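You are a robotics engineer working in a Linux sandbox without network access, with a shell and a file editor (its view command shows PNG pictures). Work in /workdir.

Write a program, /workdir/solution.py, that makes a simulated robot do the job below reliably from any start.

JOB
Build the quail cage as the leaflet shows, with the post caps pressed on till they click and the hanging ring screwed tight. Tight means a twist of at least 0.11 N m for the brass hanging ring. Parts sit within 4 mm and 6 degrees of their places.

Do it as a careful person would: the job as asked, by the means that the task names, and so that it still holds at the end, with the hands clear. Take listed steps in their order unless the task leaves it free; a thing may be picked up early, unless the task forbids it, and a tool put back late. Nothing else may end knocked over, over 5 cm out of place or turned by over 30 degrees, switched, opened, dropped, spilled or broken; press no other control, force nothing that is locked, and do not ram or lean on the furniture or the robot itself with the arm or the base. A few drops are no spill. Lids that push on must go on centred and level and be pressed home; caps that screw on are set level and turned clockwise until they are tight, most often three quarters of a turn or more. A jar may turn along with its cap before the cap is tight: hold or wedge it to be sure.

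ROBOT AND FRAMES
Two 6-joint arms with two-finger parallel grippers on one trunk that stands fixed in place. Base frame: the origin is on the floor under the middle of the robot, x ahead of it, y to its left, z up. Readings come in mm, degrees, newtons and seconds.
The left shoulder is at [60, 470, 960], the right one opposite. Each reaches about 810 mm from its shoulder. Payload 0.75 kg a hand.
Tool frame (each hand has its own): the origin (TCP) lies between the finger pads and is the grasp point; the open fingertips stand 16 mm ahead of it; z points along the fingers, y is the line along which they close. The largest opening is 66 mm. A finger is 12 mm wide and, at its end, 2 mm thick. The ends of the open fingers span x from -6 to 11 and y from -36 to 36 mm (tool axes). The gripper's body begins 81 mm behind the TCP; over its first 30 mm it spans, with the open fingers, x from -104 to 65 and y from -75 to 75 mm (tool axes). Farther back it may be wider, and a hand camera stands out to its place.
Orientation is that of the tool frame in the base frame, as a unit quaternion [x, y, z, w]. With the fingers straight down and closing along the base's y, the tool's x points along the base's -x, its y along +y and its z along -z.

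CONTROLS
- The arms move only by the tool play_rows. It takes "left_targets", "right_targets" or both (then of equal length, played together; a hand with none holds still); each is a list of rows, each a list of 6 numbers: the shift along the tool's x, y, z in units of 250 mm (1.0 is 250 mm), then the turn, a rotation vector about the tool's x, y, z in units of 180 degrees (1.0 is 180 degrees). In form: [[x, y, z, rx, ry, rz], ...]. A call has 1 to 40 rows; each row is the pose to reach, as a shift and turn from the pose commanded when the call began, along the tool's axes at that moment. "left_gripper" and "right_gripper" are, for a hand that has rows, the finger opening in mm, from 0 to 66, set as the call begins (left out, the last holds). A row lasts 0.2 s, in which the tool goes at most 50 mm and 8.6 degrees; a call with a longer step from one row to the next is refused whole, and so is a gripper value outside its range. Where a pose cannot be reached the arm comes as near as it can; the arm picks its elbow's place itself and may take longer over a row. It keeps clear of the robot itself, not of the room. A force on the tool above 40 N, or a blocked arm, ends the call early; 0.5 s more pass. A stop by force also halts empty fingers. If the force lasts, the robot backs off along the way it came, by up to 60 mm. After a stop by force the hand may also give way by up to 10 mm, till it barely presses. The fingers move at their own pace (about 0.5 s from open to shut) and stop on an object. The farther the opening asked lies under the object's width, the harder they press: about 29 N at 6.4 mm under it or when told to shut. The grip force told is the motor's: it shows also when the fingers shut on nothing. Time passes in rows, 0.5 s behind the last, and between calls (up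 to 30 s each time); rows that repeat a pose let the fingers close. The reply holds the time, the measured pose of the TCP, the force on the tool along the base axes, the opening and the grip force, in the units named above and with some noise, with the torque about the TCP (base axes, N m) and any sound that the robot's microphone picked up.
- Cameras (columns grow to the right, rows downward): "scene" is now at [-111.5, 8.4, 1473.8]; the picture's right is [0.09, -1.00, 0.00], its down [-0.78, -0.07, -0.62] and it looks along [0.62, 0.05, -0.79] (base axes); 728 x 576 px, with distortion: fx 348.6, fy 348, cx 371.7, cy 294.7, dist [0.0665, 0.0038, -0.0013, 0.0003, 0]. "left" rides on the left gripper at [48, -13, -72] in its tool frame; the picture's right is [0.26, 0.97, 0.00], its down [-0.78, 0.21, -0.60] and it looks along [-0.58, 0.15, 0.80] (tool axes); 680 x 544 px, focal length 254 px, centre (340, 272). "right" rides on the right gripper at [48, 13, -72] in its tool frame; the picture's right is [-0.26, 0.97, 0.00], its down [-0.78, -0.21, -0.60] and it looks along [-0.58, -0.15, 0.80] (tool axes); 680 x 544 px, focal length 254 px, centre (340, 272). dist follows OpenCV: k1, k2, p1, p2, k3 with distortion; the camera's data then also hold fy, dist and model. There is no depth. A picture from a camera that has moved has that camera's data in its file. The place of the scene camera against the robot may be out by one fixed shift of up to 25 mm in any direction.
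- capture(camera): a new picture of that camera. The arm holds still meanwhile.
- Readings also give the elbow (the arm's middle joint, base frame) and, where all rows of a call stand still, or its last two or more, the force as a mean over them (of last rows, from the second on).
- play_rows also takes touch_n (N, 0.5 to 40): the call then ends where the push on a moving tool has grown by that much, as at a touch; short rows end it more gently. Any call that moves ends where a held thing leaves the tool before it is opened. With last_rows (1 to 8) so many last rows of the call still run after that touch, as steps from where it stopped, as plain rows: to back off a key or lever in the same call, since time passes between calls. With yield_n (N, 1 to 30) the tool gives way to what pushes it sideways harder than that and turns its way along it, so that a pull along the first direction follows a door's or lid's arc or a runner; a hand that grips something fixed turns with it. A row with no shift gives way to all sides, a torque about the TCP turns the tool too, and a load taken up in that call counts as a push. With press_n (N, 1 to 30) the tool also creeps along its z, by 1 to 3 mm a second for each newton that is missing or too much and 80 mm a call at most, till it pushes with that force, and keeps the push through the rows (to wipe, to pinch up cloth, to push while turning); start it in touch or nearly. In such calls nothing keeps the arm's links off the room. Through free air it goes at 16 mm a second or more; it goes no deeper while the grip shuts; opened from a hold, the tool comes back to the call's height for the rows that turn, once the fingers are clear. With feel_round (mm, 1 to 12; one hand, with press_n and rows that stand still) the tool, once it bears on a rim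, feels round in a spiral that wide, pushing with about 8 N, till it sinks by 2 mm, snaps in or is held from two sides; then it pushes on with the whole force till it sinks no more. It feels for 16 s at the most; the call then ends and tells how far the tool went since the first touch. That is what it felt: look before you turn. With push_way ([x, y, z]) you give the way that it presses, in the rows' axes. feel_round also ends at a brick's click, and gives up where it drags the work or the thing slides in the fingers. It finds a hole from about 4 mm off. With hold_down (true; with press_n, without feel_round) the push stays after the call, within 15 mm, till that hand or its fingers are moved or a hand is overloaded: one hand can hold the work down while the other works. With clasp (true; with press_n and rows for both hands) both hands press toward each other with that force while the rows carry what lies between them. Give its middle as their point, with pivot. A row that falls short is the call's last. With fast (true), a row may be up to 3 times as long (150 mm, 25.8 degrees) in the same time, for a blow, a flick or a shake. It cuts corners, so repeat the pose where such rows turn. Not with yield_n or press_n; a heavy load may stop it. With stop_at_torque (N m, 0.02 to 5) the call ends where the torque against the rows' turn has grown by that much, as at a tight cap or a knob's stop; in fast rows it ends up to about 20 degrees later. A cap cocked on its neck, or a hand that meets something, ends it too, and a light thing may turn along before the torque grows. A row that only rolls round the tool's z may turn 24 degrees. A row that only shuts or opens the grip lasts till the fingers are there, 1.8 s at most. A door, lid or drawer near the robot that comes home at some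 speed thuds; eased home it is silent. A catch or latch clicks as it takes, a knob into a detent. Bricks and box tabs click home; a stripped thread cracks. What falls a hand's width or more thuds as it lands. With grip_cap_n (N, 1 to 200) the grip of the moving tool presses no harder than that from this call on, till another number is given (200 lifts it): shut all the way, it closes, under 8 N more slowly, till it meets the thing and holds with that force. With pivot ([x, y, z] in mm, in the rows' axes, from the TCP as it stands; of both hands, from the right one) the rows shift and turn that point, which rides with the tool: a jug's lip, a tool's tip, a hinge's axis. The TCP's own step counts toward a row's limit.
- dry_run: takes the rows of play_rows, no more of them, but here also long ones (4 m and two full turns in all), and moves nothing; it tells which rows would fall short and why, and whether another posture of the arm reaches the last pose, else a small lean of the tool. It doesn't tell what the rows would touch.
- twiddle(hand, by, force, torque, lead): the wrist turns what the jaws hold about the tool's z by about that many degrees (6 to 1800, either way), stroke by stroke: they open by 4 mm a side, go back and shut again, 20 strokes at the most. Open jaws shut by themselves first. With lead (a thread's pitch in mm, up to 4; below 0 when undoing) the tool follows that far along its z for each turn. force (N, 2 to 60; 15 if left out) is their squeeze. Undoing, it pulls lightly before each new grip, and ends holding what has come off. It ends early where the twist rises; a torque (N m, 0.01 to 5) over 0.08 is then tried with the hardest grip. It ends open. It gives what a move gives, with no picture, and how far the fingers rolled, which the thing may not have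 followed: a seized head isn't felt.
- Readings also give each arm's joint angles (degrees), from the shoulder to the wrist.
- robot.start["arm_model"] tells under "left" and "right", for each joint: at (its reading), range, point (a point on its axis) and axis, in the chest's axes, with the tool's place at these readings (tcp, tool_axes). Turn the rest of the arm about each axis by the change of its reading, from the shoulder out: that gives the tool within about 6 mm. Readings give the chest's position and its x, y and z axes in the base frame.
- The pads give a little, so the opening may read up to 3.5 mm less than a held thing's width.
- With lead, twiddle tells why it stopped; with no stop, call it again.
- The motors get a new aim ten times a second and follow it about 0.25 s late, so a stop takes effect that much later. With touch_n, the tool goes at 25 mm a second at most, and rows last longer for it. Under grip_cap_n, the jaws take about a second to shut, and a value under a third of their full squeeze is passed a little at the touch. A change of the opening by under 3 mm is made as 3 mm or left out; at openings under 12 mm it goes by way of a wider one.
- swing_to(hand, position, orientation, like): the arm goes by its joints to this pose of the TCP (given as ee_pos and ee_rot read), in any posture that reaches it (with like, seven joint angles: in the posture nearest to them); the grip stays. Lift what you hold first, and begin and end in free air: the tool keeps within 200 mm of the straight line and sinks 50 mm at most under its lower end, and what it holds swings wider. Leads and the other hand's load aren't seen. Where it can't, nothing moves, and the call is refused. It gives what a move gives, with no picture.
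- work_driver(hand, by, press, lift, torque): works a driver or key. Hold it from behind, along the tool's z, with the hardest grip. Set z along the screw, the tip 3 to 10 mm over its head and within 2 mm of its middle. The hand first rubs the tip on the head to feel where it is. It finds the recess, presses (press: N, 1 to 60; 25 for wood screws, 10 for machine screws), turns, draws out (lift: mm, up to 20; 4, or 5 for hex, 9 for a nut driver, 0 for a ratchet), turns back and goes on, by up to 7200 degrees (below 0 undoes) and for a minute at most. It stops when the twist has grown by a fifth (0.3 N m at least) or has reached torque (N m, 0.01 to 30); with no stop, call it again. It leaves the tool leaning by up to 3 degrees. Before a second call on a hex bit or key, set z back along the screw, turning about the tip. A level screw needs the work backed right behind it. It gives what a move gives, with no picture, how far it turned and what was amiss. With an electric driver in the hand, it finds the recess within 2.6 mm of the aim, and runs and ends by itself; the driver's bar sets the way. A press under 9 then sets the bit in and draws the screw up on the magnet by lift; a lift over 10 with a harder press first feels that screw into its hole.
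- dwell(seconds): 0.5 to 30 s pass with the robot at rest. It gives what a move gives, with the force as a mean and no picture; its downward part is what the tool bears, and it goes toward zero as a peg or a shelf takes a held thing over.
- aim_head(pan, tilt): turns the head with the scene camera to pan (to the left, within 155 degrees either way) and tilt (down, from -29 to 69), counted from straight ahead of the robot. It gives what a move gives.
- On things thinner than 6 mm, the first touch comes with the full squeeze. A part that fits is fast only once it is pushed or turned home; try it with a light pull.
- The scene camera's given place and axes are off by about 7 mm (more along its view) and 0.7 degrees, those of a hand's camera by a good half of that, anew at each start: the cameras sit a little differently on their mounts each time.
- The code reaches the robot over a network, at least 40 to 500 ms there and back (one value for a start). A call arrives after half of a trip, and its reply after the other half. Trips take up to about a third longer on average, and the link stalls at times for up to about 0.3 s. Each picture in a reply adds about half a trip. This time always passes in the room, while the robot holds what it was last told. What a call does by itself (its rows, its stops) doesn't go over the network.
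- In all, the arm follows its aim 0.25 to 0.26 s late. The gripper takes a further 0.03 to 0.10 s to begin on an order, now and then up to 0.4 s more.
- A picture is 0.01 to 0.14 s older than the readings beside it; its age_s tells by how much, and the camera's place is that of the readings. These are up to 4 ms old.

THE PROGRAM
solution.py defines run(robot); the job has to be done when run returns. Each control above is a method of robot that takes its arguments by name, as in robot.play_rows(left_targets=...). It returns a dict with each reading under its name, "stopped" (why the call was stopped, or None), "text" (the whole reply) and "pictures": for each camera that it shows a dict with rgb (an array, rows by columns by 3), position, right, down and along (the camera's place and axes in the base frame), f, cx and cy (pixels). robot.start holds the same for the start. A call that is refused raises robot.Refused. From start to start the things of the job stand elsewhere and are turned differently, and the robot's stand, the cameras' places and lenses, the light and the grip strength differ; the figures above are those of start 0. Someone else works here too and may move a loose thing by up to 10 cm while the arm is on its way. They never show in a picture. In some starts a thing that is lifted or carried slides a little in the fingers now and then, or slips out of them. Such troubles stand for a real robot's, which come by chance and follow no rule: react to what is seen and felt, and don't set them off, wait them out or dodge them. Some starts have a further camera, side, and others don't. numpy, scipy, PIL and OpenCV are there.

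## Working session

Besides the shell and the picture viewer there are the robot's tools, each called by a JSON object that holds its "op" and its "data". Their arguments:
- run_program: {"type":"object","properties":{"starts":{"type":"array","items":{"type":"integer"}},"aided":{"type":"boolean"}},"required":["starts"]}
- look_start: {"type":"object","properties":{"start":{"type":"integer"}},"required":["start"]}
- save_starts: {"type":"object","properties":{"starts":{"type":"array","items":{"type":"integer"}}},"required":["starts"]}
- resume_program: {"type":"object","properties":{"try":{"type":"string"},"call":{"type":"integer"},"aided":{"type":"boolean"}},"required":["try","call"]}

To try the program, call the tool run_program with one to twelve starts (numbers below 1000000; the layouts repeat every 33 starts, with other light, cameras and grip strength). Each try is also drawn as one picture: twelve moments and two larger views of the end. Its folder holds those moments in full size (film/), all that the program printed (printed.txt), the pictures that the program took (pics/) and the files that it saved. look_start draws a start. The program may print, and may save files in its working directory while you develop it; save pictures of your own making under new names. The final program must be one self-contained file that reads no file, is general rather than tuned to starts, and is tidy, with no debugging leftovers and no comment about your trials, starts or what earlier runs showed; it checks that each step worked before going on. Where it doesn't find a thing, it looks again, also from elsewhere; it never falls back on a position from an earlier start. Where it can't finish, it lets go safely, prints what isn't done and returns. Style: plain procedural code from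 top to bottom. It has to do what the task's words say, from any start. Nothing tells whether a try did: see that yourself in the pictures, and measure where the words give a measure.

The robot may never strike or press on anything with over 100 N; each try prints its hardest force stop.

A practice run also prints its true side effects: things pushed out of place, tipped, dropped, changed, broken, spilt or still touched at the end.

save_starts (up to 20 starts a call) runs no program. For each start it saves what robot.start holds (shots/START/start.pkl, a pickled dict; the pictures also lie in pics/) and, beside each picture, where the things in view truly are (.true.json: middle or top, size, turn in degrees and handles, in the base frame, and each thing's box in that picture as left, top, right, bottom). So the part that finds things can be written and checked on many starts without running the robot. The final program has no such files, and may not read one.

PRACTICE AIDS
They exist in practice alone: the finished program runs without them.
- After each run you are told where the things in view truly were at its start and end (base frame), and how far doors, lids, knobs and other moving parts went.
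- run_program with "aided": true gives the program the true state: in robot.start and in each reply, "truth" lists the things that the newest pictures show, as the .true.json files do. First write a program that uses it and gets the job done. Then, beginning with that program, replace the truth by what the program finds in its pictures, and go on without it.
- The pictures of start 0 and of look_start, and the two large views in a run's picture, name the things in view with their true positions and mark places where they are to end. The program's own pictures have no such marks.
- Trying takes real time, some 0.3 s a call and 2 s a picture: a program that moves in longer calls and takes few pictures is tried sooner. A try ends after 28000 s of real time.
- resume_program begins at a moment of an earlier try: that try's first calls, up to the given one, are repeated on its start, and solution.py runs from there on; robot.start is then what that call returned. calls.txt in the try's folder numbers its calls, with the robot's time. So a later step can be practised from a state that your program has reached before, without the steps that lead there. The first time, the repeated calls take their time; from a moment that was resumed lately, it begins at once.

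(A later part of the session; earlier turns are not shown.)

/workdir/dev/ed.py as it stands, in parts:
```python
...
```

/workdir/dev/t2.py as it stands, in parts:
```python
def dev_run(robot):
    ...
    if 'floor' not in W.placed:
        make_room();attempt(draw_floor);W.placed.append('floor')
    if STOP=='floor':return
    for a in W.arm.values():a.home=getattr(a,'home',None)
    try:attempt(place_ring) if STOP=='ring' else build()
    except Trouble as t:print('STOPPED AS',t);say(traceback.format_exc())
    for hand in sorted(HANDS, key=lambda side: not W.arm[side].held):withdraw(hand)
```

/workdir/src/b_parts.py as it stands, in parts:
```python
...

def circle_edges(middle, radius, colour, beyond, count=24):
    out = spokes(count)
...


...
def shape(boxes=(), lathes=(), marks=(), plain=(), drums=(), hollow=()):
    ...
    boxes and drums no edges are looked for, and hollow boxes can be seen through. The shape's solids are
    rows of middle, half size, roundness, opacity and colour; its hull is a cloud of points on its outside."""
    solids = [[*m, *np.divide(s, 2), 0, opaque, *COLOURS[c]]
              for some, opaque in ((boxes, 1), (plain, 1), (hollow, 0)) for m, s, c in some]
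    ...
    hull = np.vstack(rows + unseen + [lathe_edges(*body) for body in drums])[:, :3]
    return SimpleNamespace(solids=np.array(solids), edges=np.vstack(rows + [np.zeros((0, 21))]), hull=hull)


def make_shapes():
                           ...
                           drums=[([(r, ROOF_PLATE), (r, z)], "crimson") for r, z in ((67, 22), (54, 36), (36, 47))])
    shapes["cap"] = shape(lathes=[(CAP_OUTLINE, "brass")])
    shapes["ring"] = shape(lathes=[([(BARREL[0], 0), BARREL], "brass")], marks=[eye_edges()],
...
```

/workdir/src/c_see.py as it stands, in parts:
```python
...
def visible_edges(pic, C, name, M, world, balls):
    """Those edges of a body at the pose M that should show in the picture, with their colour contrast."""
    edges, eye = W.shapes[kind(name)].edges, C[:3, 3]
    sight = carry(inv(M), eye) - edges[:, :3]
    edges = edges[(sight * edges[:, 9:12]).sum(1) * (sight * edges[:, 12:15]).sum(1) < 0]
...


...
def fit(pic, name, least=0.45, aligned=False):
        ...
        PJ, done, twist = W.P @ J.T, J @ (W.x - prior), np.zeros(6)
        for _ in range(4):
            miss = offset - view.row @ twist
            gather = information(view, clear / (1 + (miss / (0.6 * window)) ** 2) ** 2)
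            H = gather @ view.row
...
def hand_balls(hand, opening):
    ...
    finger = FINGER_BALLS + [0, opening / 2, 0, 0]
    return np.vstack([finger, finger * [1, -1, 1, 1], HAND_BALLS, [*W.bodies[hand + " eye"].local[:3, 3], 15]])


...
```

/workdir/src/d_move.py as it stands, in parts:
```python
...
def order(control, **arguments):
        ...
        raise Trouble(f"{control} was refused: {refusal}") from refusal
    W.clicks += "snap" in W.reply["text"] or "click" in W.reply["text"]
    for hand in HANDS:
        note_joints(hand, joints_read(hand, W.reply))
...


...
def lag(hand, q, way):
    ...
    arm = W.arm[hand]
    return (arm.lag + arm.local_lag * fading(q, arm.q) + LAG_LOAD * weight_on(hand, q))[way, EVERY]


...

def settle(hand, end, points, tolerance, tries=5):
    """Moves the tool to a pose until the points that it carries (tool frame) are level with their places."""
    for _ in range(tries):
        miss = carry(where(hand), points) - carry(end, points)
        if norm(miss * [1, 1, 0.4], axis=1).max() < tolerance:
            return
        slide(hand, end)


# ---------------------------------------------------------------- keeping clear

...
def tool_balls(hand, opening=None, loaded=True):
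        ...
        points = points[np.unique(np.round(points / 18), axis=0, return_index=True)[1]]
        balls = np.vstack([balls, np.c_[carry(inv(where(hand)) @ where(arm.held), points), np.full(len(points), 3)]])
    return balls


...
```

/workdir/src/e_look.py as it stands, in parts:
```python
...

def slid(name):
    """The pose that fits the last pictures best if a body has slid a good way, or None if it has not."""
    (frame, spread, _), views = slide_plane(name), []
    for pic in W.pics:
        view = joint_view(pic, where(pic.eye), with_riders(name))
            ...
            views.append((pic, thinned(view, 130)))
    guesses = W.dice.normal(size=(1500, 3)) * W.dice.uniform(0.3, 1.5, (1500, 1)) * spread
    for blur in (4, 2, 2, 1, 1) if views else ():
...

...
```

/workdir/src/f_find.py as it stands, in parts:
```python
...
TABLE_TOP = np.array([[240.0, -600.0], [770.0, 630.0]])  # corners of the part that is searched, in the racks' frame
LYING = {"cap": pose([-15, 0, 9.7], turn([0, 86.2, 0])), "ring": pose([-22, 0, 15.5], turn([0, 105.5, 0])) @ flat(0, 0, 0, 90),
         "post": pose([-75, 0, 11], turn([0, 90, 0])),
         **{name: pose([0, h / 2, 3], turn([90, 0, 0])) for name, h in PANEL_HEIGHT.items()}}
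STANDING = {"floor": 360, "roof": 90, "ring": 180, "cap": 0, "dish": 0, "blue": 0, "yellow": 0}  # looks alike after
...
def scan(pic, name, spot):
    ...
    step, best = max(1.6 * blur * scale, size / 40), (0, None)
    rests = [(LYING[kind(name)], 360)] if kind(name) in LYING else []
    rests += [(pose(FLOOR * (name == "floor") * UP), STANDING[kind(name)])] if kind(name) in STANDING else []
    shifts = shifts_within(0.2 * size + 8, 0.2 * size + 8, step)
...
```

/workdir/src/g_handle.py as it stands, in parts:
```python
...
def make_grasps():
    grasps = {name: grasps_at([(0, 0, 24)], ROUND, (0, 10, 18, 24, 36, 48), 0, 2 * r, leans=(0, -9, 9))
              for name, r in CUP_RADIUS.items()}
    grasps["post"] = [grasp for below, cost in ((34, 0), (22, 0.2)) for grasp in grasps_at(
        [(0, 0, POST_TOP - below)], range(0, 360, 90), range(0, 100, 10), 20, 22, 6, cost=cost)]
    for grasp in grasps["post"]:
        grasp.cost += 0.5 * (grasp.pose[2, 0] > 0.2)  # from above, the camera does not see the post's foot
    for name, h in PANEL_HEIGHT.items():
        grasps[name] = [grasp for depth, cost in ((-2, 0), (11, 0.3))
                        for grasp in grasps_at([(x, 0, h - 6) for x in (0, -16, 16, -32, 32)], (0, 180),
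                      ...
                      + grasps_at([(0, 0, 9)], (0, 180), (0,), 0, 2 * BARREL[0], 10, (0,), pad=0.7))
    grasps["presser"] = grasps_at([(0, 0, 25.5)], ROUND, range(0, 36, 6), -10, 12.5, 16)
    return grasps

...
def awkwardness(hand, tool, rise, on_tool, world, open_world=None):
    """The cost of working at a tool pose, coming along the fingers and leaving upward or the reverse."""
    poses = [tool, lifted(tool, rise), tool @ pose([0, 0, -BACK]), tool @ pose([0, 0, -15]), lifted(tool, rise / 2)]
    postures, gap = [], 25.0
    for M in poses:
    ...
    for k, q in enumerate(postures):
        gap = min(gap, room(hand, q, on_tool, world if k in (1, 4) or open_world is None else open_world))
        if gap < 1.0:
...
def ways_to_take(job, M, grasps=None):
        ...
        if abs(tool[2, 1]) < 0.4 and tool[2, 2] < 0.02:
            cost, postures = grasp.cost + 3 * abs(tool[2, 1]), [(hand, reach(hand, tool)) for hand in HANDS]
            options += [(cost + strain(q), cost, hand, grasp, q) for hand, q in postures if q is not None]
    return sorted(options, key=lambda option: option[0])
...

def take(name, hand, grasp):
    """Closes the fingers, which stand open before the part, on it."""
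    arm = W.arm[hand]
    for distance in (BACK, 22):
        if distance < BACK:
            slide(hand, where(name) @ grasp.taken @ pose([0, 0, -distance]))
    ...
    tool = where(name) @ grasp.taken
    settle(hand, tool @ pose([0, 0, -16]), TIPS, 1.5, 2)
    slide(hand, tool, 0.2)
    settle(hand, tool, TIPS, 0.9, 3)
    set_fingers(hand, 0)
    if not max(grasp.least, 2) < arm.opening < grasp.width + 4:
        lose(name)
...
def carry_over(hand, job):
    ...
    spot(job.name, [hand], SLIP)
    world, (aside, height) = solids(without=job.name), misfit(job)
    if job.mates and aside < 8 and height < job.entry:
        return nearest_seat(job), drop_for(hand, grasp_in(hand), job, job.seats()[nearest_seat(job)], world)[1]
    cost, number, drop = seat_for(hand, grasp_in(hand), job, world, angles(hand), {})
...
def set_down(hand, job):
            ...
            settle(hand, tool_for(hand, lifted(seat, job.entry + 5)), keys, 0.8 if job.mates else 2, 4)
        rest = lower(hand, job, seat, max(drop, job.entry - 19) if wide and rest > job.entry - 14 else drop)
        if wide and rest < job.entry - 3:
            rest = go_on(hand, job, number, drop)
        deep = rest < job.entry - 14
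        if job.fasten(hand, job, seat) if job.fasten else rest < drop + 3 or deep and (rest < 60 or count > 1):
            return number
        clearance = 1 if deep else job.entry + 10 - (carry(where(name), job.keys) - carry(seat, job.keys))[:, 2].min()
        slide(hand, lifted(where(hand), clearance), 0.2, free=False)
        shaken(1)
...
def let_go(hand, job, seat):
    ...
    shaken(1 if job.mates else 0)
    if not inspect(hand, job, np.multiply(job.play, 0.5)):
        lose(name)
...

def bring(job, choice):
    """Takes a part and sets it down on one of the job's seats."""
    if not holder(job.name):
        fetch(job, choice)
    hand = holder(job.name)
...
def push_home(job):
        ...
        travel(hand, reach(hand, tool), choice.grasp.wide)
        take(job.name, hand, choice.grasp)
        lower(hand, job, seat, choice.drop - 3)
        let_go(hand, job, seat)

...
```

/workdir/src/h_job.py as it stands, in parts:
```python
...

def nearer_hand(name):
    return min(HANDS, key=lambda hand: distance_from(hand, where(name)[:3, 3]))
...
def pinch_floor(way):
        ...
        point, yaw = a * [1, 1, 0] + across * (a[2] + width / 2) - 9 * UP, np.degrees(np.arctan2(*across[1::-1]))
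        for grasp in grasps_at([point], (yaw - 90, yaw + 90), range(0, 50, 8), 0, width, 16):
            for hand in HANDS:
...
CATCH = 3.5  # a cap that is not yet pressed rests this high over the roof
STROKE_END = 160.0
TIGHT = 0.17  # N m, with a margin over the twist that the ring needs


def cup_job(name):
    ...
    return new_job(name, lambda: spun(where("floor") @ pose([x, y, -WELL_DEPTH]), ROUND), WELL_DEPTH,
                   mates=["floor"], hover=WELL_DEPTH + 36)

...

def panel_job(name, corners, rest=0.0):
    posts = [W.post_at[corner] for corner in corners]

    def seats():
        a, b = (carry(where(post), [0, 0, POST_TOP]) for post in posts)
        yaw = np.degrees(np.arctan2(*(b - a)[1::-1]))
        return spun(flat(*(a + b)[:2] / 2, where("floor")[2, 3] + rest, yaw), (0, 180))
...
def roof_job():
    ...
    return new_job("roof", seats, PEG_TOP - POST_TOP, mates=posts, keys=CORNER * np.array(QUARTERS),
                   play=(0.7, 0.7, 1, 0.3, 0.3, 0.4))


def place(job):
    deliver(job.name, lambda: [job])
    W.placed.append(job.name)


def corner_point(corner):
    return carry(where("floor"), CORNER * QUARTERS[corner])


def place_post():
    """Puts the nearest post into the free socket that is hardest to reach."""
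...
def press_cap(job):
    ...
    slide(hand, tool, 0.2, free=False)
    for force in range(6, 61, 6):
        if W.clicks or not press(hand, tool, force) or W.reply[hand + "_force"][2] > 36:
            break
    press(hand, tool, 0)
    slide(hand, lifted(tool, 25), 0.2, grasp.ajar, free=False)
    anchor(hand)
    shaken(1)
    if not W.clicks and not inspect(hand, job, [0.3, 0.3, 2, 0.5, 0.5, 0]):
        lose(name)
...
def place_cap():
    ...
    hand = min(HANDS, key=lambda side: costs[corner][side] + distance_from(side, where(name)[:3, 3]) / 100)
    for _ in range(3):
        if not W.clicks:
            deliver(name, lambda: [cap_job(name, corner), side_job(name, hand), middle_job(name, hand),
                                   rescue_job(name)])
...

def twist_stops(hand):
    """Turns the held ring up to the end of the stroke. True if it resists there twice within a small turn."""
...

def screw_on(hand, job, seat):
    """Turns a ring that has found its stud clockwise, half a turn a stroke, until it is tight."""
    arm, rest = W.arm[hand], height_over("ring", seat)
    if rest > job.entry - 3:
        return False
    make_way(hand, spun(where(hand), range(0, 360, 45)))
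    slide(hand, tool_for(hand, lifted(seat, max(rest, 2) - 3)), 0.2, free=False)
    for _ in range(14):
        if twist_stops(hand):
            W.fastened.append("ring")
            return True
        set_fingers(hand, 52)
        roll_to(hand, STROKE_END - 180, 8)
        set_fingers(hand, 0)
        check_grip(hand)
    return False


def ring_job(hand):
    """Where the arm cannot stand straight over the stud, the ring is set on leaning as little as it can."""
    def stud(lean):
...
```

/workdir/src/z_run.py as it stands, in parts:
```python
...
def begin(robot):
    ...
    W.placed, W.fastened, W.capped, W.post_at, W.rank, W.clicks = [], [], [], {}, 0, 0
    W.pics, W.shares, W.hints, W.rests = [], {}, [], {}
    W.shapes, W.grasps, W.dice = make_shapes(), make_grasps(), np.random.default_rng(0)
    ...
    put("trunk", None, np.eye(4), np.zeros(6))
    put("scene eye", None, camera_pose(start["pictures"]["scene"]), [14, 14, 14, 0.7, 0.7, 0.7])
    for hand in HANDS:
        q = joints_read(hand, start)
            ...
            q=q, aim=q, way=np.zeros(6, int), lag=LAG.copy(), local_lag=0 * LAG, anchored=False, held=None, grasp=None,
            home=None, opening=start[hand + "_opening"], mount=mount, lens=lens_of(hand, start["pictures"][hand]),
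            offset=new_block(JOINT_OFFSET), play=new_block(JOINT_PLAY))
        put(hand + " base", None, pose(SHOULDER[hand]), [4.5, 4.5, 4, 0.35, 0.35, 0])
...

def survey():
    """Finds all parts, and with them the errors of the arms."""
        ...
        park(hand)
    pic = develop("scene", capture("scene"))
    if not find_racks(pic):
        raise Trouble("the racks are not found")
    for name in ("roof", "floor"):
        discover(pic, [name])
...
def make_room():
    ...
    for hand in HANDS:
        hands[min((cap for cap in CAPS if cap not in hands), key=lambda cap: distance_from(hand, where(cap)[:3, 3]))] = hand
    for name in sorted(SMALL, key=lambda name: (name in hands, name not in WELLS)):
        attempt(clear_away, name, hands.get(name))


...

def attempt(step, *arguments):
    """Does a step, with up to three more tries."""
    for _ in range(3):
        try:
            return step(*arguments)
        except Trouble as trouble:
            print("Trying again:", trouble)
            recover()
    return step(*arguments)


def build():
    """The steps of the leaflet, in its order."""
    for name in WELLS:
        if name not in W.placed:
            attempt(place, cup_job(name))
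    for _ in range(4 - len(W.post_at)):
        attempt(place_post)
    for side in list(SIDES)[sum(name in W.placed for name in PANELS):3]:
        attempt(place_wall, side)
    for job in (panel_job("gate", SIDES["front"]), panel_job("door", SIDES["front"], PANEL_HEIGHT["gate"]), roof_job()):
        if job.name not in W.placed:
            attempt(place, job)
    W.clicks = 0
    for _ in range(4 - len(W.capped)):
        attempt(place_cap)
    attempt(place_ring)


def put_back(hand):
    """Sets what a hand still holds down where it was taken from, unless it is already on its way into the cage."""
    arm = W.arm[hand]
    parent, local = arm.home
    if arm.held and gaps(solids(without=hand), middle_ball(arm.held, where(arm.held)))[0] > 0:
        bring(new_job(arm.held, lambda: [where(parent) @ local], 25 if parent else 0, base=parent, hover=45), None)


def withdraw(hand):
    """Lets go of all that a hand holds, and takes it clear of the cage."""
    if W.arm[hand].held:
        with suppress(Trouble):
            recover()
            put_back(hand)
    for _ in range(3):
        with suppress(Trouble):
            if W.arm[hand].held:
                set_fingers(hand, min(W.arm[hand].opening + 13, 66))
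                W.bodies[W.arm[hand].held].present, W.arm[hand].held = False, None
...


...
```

View /workdir/v/a.png

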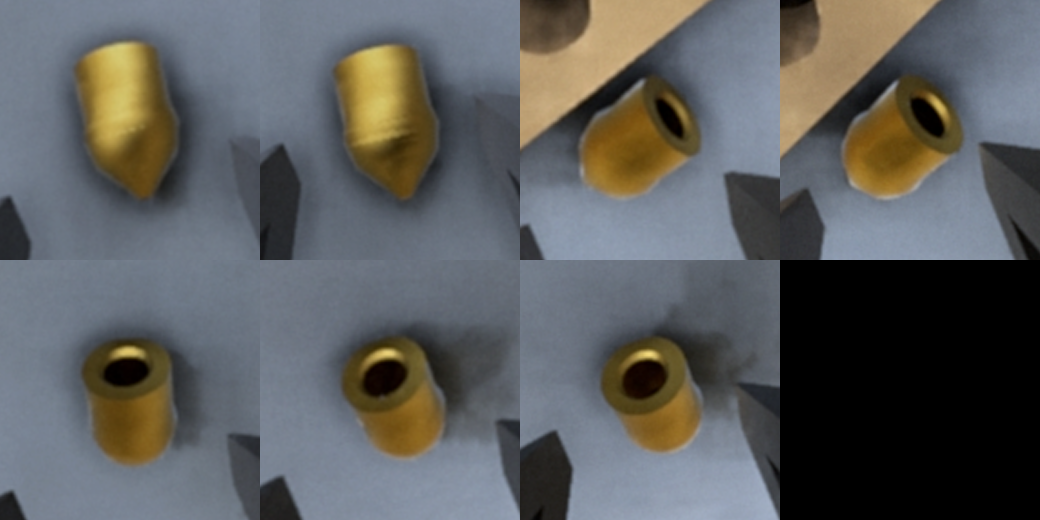

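```bash
cd /workdir && cp -r src /tmp/src_022 && cat > /tmp/e.py <<'E'
exec(open('dev/ed.py').read())
# ---- shapes
redef('b','circle_edges','''
def circle_edges(middle, radius, colour, beyond, count=24, face=UP):
    out = spokes(count)
    return edge_rows(middle + radius * out, cross(UP, out), out, face, -face, colour, beyond)
''')
sub('b','''    rows of middle, half size, roundness, opacity and colour; its hull is a cloud of points on its outside."""''',
'''    rows of middle, half size, roundness, opacity and colour; its hull is a cloud of points on its outside.
    When it has tipped over, it is told by the outline of its first drum."""''')
sub('b','''    return SimpleNamespace(solids=np.array(solids), edges=np.vstack(rows + [np.zeros((0, 21))]), hull=hull)''',
'''    edges = np.vstack(rows + [np.zeros((0, 21))])
    tipped = np.vstack([lathe_edges(*drums[0]), edges[edges[:, 18:].any(1)]]) if drums else edges
    return SimpleNamespace(solids=np.array(solids), edges=edges, tipped=tipped, hull=hull)''')
sub('b','''shape(lathes=[(CAP_OUTLINE, "brass")])''','''shape(lathes=[(CAP_OUTLINE, "brass")], marks=[circle_edges(UP, 4.9, "hole", "brass", 16, -UP)])''')
sub('c','''    edges, eye = W.shapes[kind(name)].edges, C[:3, 3]
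''','''    own, eye = W.shapes[kind(name)], C[:3, 3]
    edges = own.edges if M[2, 2] > 0.7 else own.tipped
''')
sub('c','local[:3, 3], 15]])','local[:3, 3], 18]])')
# ---- moving
sub('d','''STILL = ''','''LAG_ROOF = np.array([0, 0.45, 0.15, 0, 0.1, 0])  # more degrees under the weight of the roof
STILL = ''')
sub('d','''    return (arm.lag + arm.local_lag * fading(q, arm.q) + LAG_LOAD * weight_on(hand, q))[way, EVERY]''',
'''    load = LAG_LOAD * weight_on(hand, q) + LAG_ROOF * (arm.held == "roof")
    return (arm.lag + arm.local_lag * fading(q, arm.q) + load)[way, EVERY]''')
sub('d','''    W.clicks += "snap" in W.reply["text"] or "click" in W.reply["text"]
''','''    heard = "".join(line for line in W.reply["text"].splitlines() if line.startswith("heard"))
    W.clicks += ("snap" in heard or "click" in heard) - ("pop" in heard)
''')
sub('d','''        balls = np.vstack([balls, np.c_[carry(inv(where(hand)) @ where(arm.held), points), np.full(len(points), 3)]])''',
'''        radii = np.full(len(points), 10 if arm.held == "roof" else 3)
        balls = np.vstack([balls, np.c_[carry(inv(where(hand)) @ where(arm.held), points), radii]])''')
redef('d','settle','''
def settle(hand, end, points, tolerance, tries=5):
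    """Moves the tool to a pose until the points that it carries (tool frame) are level with their places.
    Returns how far they are still off."""
    for count in range(tries + 1):
        miss = norm((carry(where(hand), points) - carry(end, points)) * [1, 1, 0.4], axis=1).max()
        if miss < tolerance or count == tries:
            return miss
        slide(hand, end)
''')
# ---- looking
sub('e','''def slid(name):
    """The pose that fits the last pictures best if a body has slid a good way, or None if it has not."""
    (frame, spread, _), views = slide_plane(name), []
''','''def slid(name, farther=1):
    """The pose that fits the last pictures best if a body has slid a good way, or None if it has not."""
    (frame, spread, _), views = slide_plane(name), []
    spread, count = spread * [farther, farther, 1], 1500 * farther
''')
sub('e','size=(1500, 3)) * W.dice.uniform(0.3, 1.5, (1500, 1))','size=(count, 3)) * W.dice.uniform(0.3, 1.5, (count, 1))')
redef('e','look','''
def rolled(name):
    """The pose that fits the last picture best if a part on the table has rolled or tipped over."""
    before = belief()
    M = scan(W.pics[-1], name, middle_ball(name, where(name))[0, :3])[1]
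    believe(*before)
    W.bodies[name].present = True
    return M


def fits_poorly(name):
    if name == "floor":
        return not found(group_share(name), 0.62)
    return any(shares[name] is not None and shares[name] < 0.6 for shares in W.shares.values())


def other_poses(name):
    """One after the other, the poses worth trying for a body that may have been jolted, have slid or have rolled."""
    if fits_poorly(name):
        yield where(name)
    if fits_poorly(name) or name != "floor":
        yield slid(name)
    if fits_poorly(name) and name == "floor":
        yield slid(name, 4)
    if name in [*CAPS, "ring"] and W.bodies[name].parent is None and not found(best_share(name), 0.75):
        yield rolled(name)


def look(cameras, names, suspects=()):
    """Takes pictures and fits these bodies. For each of the suspects it also tries other poses."""
    take_pictures(cameras)
    before = belief()
    refit(names)
    for name in suspects:
        for M in other_poses(name):
            if M is not None:
                stayed, score, local = belief(), agreement(name), inv(where(W.bodies[name].parent)) @ M
                believe(*before)
                shift(name, local, slide_plane(name)[2])
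                changed = belief()
                refit(names)
                if found(group_share(name)) and agreement(name) > max(score, 0) * 1.1 + 5:
                    before = changed
                else:
                    believe(*stayed)
    return {name: best_share(name) for name in names}
''')
# ---- finding
sub('f','''LYING = {"cap": pose([-15, 0, 9.7], turn([0, 86.2, 0])), "ring": pose([-22, 0, 15.5], turn([0, 105.5, 0])) @ flat(0, 0, 0, 90),
         "post": pose([-75, 0, 11], turn([0, 90, 0])),
''','''LYING = {"cap": pose([-15, 0, 9.7], turn([0, 86.2, 0])), "post": pose([-75, 0, 11], turn([0, 90, 0])),
         "ring": pose([-22, 0, 15.5], turn([0, 105.5, 0])) @ flat(0, 0, 0, 90),
         **{name: pose([-16, 0, r], turn([0, 90, 0])) for name, r in CUP_RADIUS.items()},
''')
sub('f','''    rests = [(LYING[kind(name)], 360)] if kind(name) in LYING else []
''','''    rests = [(LYING[kind(name)], 360)] if kind(name) in LYING and (name in W.rests or name not in WELLS) else []
''')
# ---- grasps
redef('g','grasps_at','''
def grasps_at(points, yaws, tilts, best_tilt, width, depth=9.0, rolls=(0, 180), cost=0.0, leans=(0,), pad=PAD_X,
              slack=18):
    """Grasps: tool poses in a part's frame, with their costs. The pads meet the points depth ahead of the TCP.
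    A grasp may be taken with a lean to the side; the part then swings into line with the pads. The fingers come
    opened wide, need room for the opening girth, and leave ajar."""
    return [SimpleNamespace(pose=pose(point, R) @ pose([-pad, 0, -depth]), point=point, width=width, least=width - 5,
                            taken=pose(point, turn(lean * flat(0, 0, 0, yaw)[:3, 0]) @ R) @ pose([-pad, 0, -depth]),
                            wide=min(width + slack, 66), girth=min(width + slack, 66), ajar=min(width + 13, 66),
                            cost=cost + abs(tilt - best_tilt) / 60 + abs(point[0]) / 40 + abs(lean) / 12)
            for point in np.array(points, float) for yaw in yaws for tilt in tilts for lean in leans
            for R in [pointing(yaw, tilt, roll) for roll in rolls]]
''')
sub('g','''    grasps = {name: grasps_at([(0, 0, 24)], ROUND, (0, 10, 18, 24, 36, 48), 0, 2 * r, leans=(0, -9, 9))
              for name, r in CUP_RADIUS.items()}
    grasps["post"] = [grasp for below, cost in ((34, 0), (22, 0.2)) for grasp in grasps_at(
        [(0, 0, POST_TOP - below)], range(0, 360, 90), range(0, 100, 10), 20, 22, 6, cost=cost)]
''','''    """The grasps for each kind of part. Deep ones cost least, as a part may slide in the fingers."""
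    grasps = {name: grasps_at([(0, 0, 14)], ROUND, (0, 10, 18, 24, 36), 0, 2 * r, leans=(0, -9, 9))
              + grasps_at([(0, 0, 24)], ROUND, (0, 10, 18, 24, 36, 48), 0, 2 * r, cost=1.2, leans=(0, -9, 9))
              + grasps_at([(0, 0, 24)], range(0, 360, 10), (44, 50, 56), 0, 2 * r, cost=2, slack=10)
              + grasps_at([(0, 0, 16)], ROUND, (60, 75, 90), 60, 2 * r, cost=3) for name, r in CUP_RADIUS.items()}
    grasps["post"] = [grasp for below, depth, cost in ((34, 6, 0), (22, 6, 0.3), (50, 10, 1.5)) for grasp in grasps_at(
        [(0, 0, POST_TOP - below)], range(0, 360, 90), range(0, 100, 10), 20, 22, depth, cost=cost)]
''')
sub('g','((-2, 0), (11, 0.3))','((-8, 0), (-2, 0.3), (11, 1.1))')
sub('g','''    grasps["presser"] = grasps_at([(0, 0, 25.5)], ROUND, range(0, 36, 6), -10, 12.5, 16)
''','''    grasps["presser"] = [grasp for yaw in ROUND for tilt in range(0, 36, 6) for grasp in grasps_at(
        [carry(flat(0, 0, 25.5, yaw), [-tilt / 10, 0, 0])], [yaw], [tilt], -10, 12.5, 16, (90, 270))]
''')
sub('g','''    poses = [tool, lifted(tool, rise), tool @ pose([0, 0, -BACK]), tool @ pose([0, 0, -15]), lifted(tool, rise / 2)]
''','''    poses = [tool, lifted(tool, rise), lifted(tool, rise / 2)] + [tool @ pose([0, 0, -d]) for d in (BACK, 15, 30)]
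''')
sub('g','world if k in (1, 4) or','world if k in (1, 2) or')
sub('g','''            cost, postures = grasp.cost + 3 * abs(tool[2, 1]), [(hand, reach(hand, tool)) for hand in HANDS]
''','''            failures = sum(np.trace(tool[:3, :3].T @ R) > 2.85 for R in W.failed.get(job.name, ()))
            cost, postures = grasp.cost + 3 * abs(tool[2, 1]) + failures, [(hand, reach(hand, tool)) for hand in HANDS]
''')
sub('g','''    settle(hand, tool @ pose([0, 0, -16]), TIPS, 1.5, 2)
    slide(hand, tool, 0.2)
    settle(hand, tool, TIPS, 0.9, 3)
    set_fingers(hand, 0)
''','''    W.failed[name] = W.failed.get(name, []) + [tool[:3, :3]]  # till the part has been delivered
    settle(hand, tool @ pose([0, 0, -16]), TIPS, 1.5, 2)
    slide(hand, tool, 0.2)
    if settle(hand, tool, TIPS, 0.9, 3) > 4:
        raise Trouble(f"the {hand} hand does not get at the {name}")
    set_fingers(hand, 0)
''')
sub('g','''    take(name, hand, grasp)
    slide(hand, lifted(where(hand), rise_of(name)), 0.2, free=False)
''','''    take(name, hand, grasp)
    W.arm[hand].job = job
    if not has_entered(job):
        slide(hand, lifted(where(hand), rise_of(name)), 0.2, free=False)
''')
sub('g','''    world, (aside, height) = solids(without=job.name), misfit(job)
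    if job.mates and aside < 8 and height < job.entry:
''','''    world = solids(without=job.name)
    if has_entered(job):
''')
sub('g','max(drop, job.entry - 19) if wide and rest > job.entry - 14 else drop)','max(drop, job.entry - 11) if wide and rest > job.entry - 7 else drop)')
sub('g','''        deep = rest < job.entry - 14
        if job.fasten(hand, job, seat) if job.fasten else rest < drop + 3 or deep and (rest < 60 or count > 1):
            return number
''','''        deep = rest < job.entry - 14
        down = rest < drop + (3 if job.mates else 12) or deep and (rest < 60 or count > 1)
        if job.fasten(hand, job, seat) if job.fasten else down:
            return nearest_seat(job) if job.fasten else number
''')
sub('g','''    if not inspect(hand, job, np.multiply(job.play, 0.5)):''','''    if name not in W.fastened and not inspect(hand, job, np.multiply(job.play, 0.5)):''')
sub('g','''def bring(job, choice):''','''def has_entered(job):
    """Whether a part is on its way into its mates."""
    return bool(job.mates) and np.less(misfit(job), (8, job.entry - 1)).all()


def bring(job, choice):''')
sub('g','''        take(job.name, hand, choice.grasp)
''','''        take(job.name, hand, choice.grasp)
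        W.arm[hand].job = job
''')
sub('g','''        bring(job, choice)
        if rank == 0 and not job.mates:
''','''        bring(job, choice)
        W.failed.pop(name, None)
        if rank == 0 and not job.mates:
''')
# ---- jobs
sub('h','''mates=["floor"], hover=WELL_DEPTH + 36)''','''mates=["floor"], hover=WELL_DEPTH + 36, drops=(0, 3, 6, 9))''')
sub('h','''        a, b = (carry(where(post), [0, 0, POST_TOP]) for post in posts)
''','''        above = where(name)[2, 3] > where("floor")[2, 3] + POST_TOP - 3
        a, b = (carry(where(post), [0, 0, POST_TOP * above]) for post in posts)
''')
sub('h','''def panel_job(name, corners, rest=0.0):
''','''def panel_job(name, corners, rest=0.0):
    """A panel is aimed between the posts' tops and, once in their grooves, between their feet."""
''')
sub('h','''                   play=(0.7, 0.7, 1, 0.3, 0.3, 0.4))''','''                   hover=PEG_TOP - POST_TOP + 33, play=(0.7, 0.7, 1, 0.3, 0.3, 0.4))''')
redef('h','place','''
def place(job):
    deliver(job.name, lambda: [job])
    W.placed.append(job.name)


def place_cup(name):
    deliver(name, lambda: [cup_job(name), middle_job(name, nearer_hand(name))])
    W.placed.append(name)
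''')
sub('h','''    for force in range(6, 61, 6):
        if W.clicks or not press(hand, tool, force) or W.reply[hand + "_force"][2] > 36:
            break
''','''    for force in range(6, 61, 6):
        miss = carry(where(hand), TIPS[0]) - carry(tool, TIPS[0])
        slipping = norm(miss[:2]) > 3.6 or miss[2] < -7.5
        if W.clicks > 0 or slipping or not press(hand, tool, force) or W.reply[hand + "_force"][2] > 36:
            break
''')
sub('h','if not W.clicks and not inspect','if W.clicks < 1 and not inspect')
sub('h','''    for _ in range(3):
        if not W.clicks:
            deliver''','''    for _ in range(4):
        if W.clicks < 1:
            deliver''')
sub('h','        if not W.clicks:\n            press_cap','        if W.clicks < 1:\n            press_cap')
sub('h','    if not W.clicks:\n        print','    if W.clicks < 1:\n        print')
redef('h','twist_stops','''
def stroke(hand, seat, sense):
    """Grips the ring on its stud anew, well clear of the knob, and turns it by up to half a turn, clockwise for the
    sense 1. Returns the angle, and whether the ring resisted."""
    arm = W.arm[hand]
    set_fingers(hand, 52)
    if sense * wrist_angle(hand) > STROKE_END - 140:
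        roll_to(hand, wrist_angle(hand) - sense * 180, 8)
    tool = seat @ flat(0, 0, 4, yaw_of(inv(seat) @ where(hand) @ inv(arm.grasp.pose))) @ arm.grasp.pose
    slide(hand, tool, free=False)
    settle(hand, tool, TIPS, 0.7, 3)
    set_fingers(hand, 0)
    if not 19 < arm.opening < 24.5:
        raise Trouble("the fingers missed the ring on its stud")
    press(hand, tool, 4)
    start = sense * wrist_angle(hand)
    free = roll_to(hand, sense * min(start + 185, STROKE_END), 5, stop_at_torque=TIGHT if sense > 0 else 3 * TIGHT)
    if not free and "torque" not in W.reply["stopped"]:
        raise Trouble("the hand is overloaded at the ring")
    return sense * wrist_angle(hand) - start, not free
''')
redef('h','screw_on','''
def screw_on(hand, job, seat):
    """Turns a ring that has found its stud clockwise until it resists, also at once in a fresh grip. If that comes
    too early for the thread, the ring is turned back and started anew."""
    if height_over("ring", seat) > job.entry - 3:
        return False
    make_way(hand, spun(where(hand), range(0, 360, 45)))
    turned, stalls, restarted = 0.0, 0, False
    for _ in range(30):
        angle, resisted = stroke(hand, seat, 1)
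        turned, stalls = turned + angle, resisted * (1 + stalls * (angle < 25))
        if stalls >= 2 and turned > THREAD or stalls == 4 and restarted:
            W.fastened.append("ring")
            return True
        if stalls == 4:
            for _ in range(int(turned / 180) + 2):
                stroke(hand, seat, -1)
            turned, stalls, restarted = 0.0, 0, True
    raise Trouble("the ring does not get tight")
''')
sub('h','STROKE_END = 160.0\n','STROKE_END = 160.0\nTHREAD = 800.0  # degrees that the ring turns at the least before it is down\n')
# ---- run
sub('z','W.pics, W.shares, W.hints, W.rests = [], {}, [], {}','W.pics, W.shares, W.hints, W.rests, W.failed = [], {}, [], {}, {}')
sub('z','''            home=None, opening=start[hand + "_opening"], mount=mount, lens=lens_of(hand, start["pictures"][hand]),
            offset=new_block(JOINT_OFFSET), play=new_block(JOINT_PLAY))''','''            home=None, job=None, opening=start[hand + "_opening"], lens=lens_of(hand, start["pictures"][hand]),
            mount=mount, offset=new_block(JOINT_OFFSET), play=new_block(JOINT_PLAY))''')
sub('z','''    put("scene eye", None, camera_pose(start["pictures"]["scene"]), [14, 14, 14, 0.7, 0.7, 0.7])
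''','')
sub('z','''def survey():''','''def overview():
    """A picture of the scene camera in which the racks are found; if need be, the head is turned."""
    for pan, tilt in ((None, None), (0, 48), (18, 55), (-18, 55)):
        if pan is not None:
            order("aim_head", pan=pan, tilt=tilt)
        data = capture("scene")
        put("scene eye", None, camera_pose(data), [14, 14, 14, 0.7, 0.7, 0.7])
        pic = develop("scene", data)
        if find_racks(pic):
            return pic
    raise Trouble("the racks are not found")


def survey():''')
sub('z','''    pic = develop("scene", capture("scene"))
    if not find_racks(pic):
        raise Trouble("the racks are not found")
    for name in ("roof"''','''    pic = overview()
    for name in ("roof"''')
sub('z','''        hands[min((cap for cap in CAPS if cap not in hands), key=lambda cap: distance_from(hand, where(cap)[:3, 3]))] = hand
''','''        spare = [cap for cap in CAPS if cap not in hands]
        hands[min(spare, key=lambda cap: distance_from(hand, where(cap)[:3, 3]))] = hand
''')
sub('z','''        attempt(clear_away, name, hands.get(name))
''','''        with suppress(Trouble):
            attempt(clear_away, name, hands.get(name))
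        if holder(name):
            withdraw(holder(name))
''')
redef('z','recover','''
def free_hand(hand):
    """After a step that did not work, lets go of what has gone in and takes the hand out of touch."""
    arm = W.arm[hand]
    if arm.held and arm.opening < 2:
        name, arm.held = arm.held, None
        W.hints, W.bodies[name].present = [where(name)[:3, 3]], False
        W.bodies[name].parent = None
    if arm.held and has_entered(arm.job):
        let_go(hand, arm.job, where(arm.held))
    if not arm.held and arm.opening < 60:
        set_fingers(hand, min(arm.opening + 14, 66))
    if room(hand, angles(hand), tool_balls(hand), solids(without=hand)) < 12:
        up, back = lifted(where(hand), 25), where(hand) @ pose([0, 0, -30])
        ends = [end for end in ((up, back) if arm.held else (back, up)) if line(hand, where(hand), end)]
        if ends:
            slide(hand, ends[0], free=False)
    if not arm.anchored:
        anchor(hand)


def grip_anew(hand):
    """Puts down a part that the hand could not deliver as it holds it. A panel would fall over, so it is only
    stood up between the loosened fingers and taken again."""
    arm, job = W.arm[hand], down_job(hand)
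    if job.name not in PANELS:
        return bring(job, None)
    seat = job.seats()[set_down(hand, job)]
    set_fingers(hand, 12)
    slide(hand, seat @ arm.grasp.pose, 0.2, free=False)
    settle(hand, seat @ arm.grasp.pose, TIPS, 1.5, 2)
    set_fingers(hand, 0)
    put(job.name, hand, inv(where(hand)) @ seat, 2 * SLIP + 1)
    slide(hand, lifted(where(hand), 35), 0.2, free=False)
''')
redef('z','attempt','''
def attempt(step, *arguments):
    """Does a step, with up to five more tries."""
    for count in range(5):
        try:
            return step(*arguments)
        except Trouble as trouble:
            print("Trying again:", trouble)
        for hand in HANDS:
            with suppress(Trouble):
                free_hand(hand)
                if count % 2 and W.arm[hand].held not in (None, "roof"):
                    grip_anew(hand)
    return step(*arguments)
''')
redef('z','build','''
def build():
    """The steps of the leaflet, in its order."""
    attempt(draw_floor)
    W.placed.append("floor")
    for name in WELLS:
        attempt(place_cup, name)
    for _ in POSTS:
        attempt(place_post)
    for side in ("left", "back", "right"):
        attempt(place_wall, side)
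    attempt(place, panel_job("gate", SIDES["front"]))
    attempt(place, panel_job("door", SIDES["front"], PANEL_HEIGHT["gate"]))
    attempt(place_roof)
    W.clicks = 0
    for _ in CAPS:
        attempt(place_cap)
    attempt(place_ring)
''')
redef('z','put_back','''
def put_back(hand):
    """Sets what a hand still holds down where it was taken from."""
    arm = W.arm[hand]
    parent, local = arm.home
    bring(new_job(arm.held, lambda: [where(parent) @ local], 25 if parent else 0, base=parent, hover=45), None)
''')
redef('z','withdraw','''
def withdraw(hand):
    """Lets go of all that a hand holds, and takes it clear of the cage."""
    arm = W.arm[hand]
    for way in (free_hand, put_back, grip_anew):
        if arm.held:
            with suppress(Trouble):
                way(hand)
    for _ in range(3):
        with suppress(Trouble):
            if arm.held:
                set_fingers(hand, min(arm.opening + 13, 66))
                W.bodies[arm.held].present, arm.held = False, None
            free_hand(hand)
            return park(hand)
    print(f"Not done: the {hand} hand could not be taken clear")
''')
sub('z','''        attempt(draw_floor)
        W.placed.append("floor")
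        build()''','''        build()''')
sub('h','''def nearer_hand(name):''','''def down_job(hand):
    """Puts the held part on a free spot, upright if it nearly is, else as it hangs."""
    name, world = W.arm[hand].held, solids(without=hand)
    R = np.eye(3) if where(name)[2, 2] > 0.8 else where(name)[:3, :3]
    hull = W.shapes[kind(name)].hull
    rest = pose(-(hull @ R.T).min(0) * UP, R)
    spots = free_spots(name, where(name)[:3, 3], lambda place: 260 < distance_from(hand, place) < 560)[:10]
    seats = [flat(*place, yaw) @ rest for place in spots for yaw in range(0, 360, 30)]
    seats = [M for M in seats if gaps(world, np.c_[carry(lifted(M, 14), hull[::9]), np.full(len(hull[::9]), 12)]).min() > 0]
    return new_job(name, lambda: seats, 0.0, base=None, hover=35, drops=(0,) if name in PANELS else (0, 4, 8, 14),
                   play=(2, 2, 0.2, 0.2, 0.2, 5))


def nearer_hand(name):''')
E
python3 /tmp/e.py; grep -h -m1 "SOUND" runs/022_start11/log.txt; python3 dev/lg.py 022_start3 600 660 | cut -c1-200 | head -40
```

```text
[687 1017s] SOUND ['heard: snap']
603 lowered to 119.6
610 rl dish=99 blue=79 yellow=100 p1=65 p2=71 p3=72 f=41 door=76 p 1:[1.6 1.3 -0. -1.3 0.1 0.] door:[-4. 5.2 -4.9 4.8 2. 1.1]
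618 lowered to 75.0
620 rl dish=96 blue=82 yellow=98 p1=68 p2=65 p3=57 f=40 door=77 door:[0.7 -0.6 -2.9 -0.8 -1.6 -0.3]
622 lowered to 32.7
622 go_on 32.7
627 rl dish=98 blue=73 yellow=95 p1=55 p2=82 p3=57 f=32 door=87 p 1:[-0.2 -0.5 -0. -1.6 -0.4 -0.2] p 2:[0. -0.4 -0. 1.8 0. 0.7] p 3:[0.1 -0.4 0. 1.8 -0.4 -0.4] door:[-2. -1.3 -0.1 0.2 0.6 -0.5]
627 sits door True [1.9 0.3]
627 CK place roof
630 r roof=90 | roof[-8.2 -7.2 0.3]t0/0.2
632 r roof=91 | roof[-8.5 -7. 0.3]t0/0.2
638 fingers 0 25.8 22.8
640 r roof=79 | roof[-9.5 -6.9 1.3]t0/0.3
644 try slid floor [0.1 -0.1 0. 0. -0. -0.3]
644 try slid floor [-3. -1.3 0. 0. -0. -0.9]
644 try slid roof [0. 0. 0.2 -0. 0.2 0.]
644 lr p0=62 p1=51 p2=90 f=17 roof=69 dish:[-3.5 -1.8 -0.2 -0.1 0.2 -0.6] blue:[-3.8 -1. 0.2 -0.1 0.2 -0.6] yellow:[-3.1 -1. 0.1 -0.1 0.2 -0.6] p 0:[-2.5 -2.4 -0.5 -1.9 -0.6 -0.6] p 1:[-2.5 -0.6 0.2 -
647 try slid floor [-0.3 0. -0. 0. 0. -0.1]
647 try slid roof [0.1 0.3 -0. 0.3 -0. 0.]
647 lr p0=46 p1=42 p2=89 f=17 roof=68
653 lowered to 26.2
658 try slid floor [2.2 0.1 0. 0. 0. -1.8]
658 try slid floor [-6. -0.4 0. 0. 0. 0.9]
658 try slid roof [0.2 -0.4 -0.1 -0.2 -0.1 -0.2]
658 lr p0=79 p1=39 p2=89 f=26 roof=69 dish:[2.2 -0.9 -0. 0. 0. -1.8] blue:[1.1 1.4 0. 0. 0. -1.8] yellow:[3.4 1.3 0. 0. 0. -1.8] p 0:[4.8 -2.6 -0. 0.3 -0.1 -1.8] p 1:[4.9 2.7 0.1 0. 0. -1.8] p 2:[-0.5
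```

```bash
cd /workdir && cat > /tmp/a.py <<'E'
exec(open('dev/off.py').read())
import sys
def state_only(run,n):
    d=rundir(run);n,st,cams,names,suspects=pickle.load(open(f'{d}/st_{n}.pkl','rb'));vars(W).update(st);W.shapes=make_shapes();W.grasps=make_grasps();serve(d,n,cams);return cams,names,suspects
def leans():
    return {W.post_at[c][-1]:(carry(inv(where('floor'))@where(W.post_at[c]),PEG_TOP*UP)[:2]-CORNER*QUARTERS[c][:2]).round(1) for c in range(4)}
ims=[]
for run,n in (('022_start3',627),('022_start7',int(sys.argv[1]))):
  for sp in (0,1.5,2.5):
    cams,names,sus=state_only(run,n)
    for p in POSTS:loosen(p,[.1,.1,.1,sp,sp,1.])
    r=look(cams,names,sus);print(run,sp,{k:round(float(v),2) for k,v in r.items() if v},leans())
  ims+=[overlay(p,POSTS+['floor'],1) for p in W.pics]
sheet(ims,2)
E
grep "sits door" runs/022_start7/log.txt | cut -c1-60; python3 /tmp/a.py $(grep "sits door" runs/022_start7/log.txt | tail -1 | sed 's/\[\([0-9]*\) .*/\1/')
```

```text
[621 985s]   sits door True [1.2 2.7]
022_start3 0 {'dish': 0.98, 'blue': 0.73, 'yellow': 0.95, 'post 1': 0.55, 'post 2': 0.82, 'post 3': 0.59, 'floor': 0.34, 'door': 0.86} {'2': array([ 4.6, -1.3]), '0': array([4. , 0.7]), '1': array([-2.5,  0. ]), '3': array([ 6.7, -0.7])}
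022_start3 1.5 {'dish': 0.98, 'blue': 0.73, 'yellow': 0.95, 'post 1': 0.53, 'post 2': 0.8, 'post 3': 0.59, 'floor': 0.34, 'door': 0.87} {'2': array([ 4.7, -1.3]), '0': array([4. , 0.6]), '1': array([-2.9, -0.3]), '3': array([ 6.9, -0.7])}
022_start3 2.5 {'dish': 0.98, 'blue': 0.73, 'yellow': 0.95, 'post 1': 0.54, 'post 2': 0.82, 'post 3': 0.6, 'floor': 0.34, 'door': 0.87} {'2': array([ 4.8, -1.3]), '0': array([4. , 0.7]), '1': array([-2.2, -0.4]), '3': array([ 7. , -0.7])}
022_start7 0 {'dish': 0.84, 'blue': 0.94, 'yellow': 0.93, 'post 0': 0.74, 'post 2': 0.79, 'post 3': 0.4, 'floor': 0.4, 'door': 0.72} {'1': array([-2.5,  0.2]), '3': array([-1.6,  0.2]), '2': array([-0.9,  0.5]), '0': array([-0.5,  1.2])}
022_start7 1.5 {'dish': 0.87, 'blue': 1.0, 'yellow': 0.93, 'post 0': 0.74, 'post 2': 0.79, 'post 3': 0.41, 'floor': 0.37, 'door': 0.72} {'1': array([-2.6,  0.2]), '3': array([-1.7,  0.2]), '2': array([-1. ,  0.5]), '0': array([-0.9,  0.9])}
022_start7 2.5 {'dish': 0.88, 'blue': 0.94, 'yellow': 0.93, 'post 0': 0.73, 'post 2': 0.78, 'post 3': 0.33, 'floor': 0.37, 'door': 0.71} {'1': array([-2.5,  0.2]), '3': array([-1.7,  0.2]), '2': array([-1.1,  0.7]), '0': array([-0.9,  1. ])}
```

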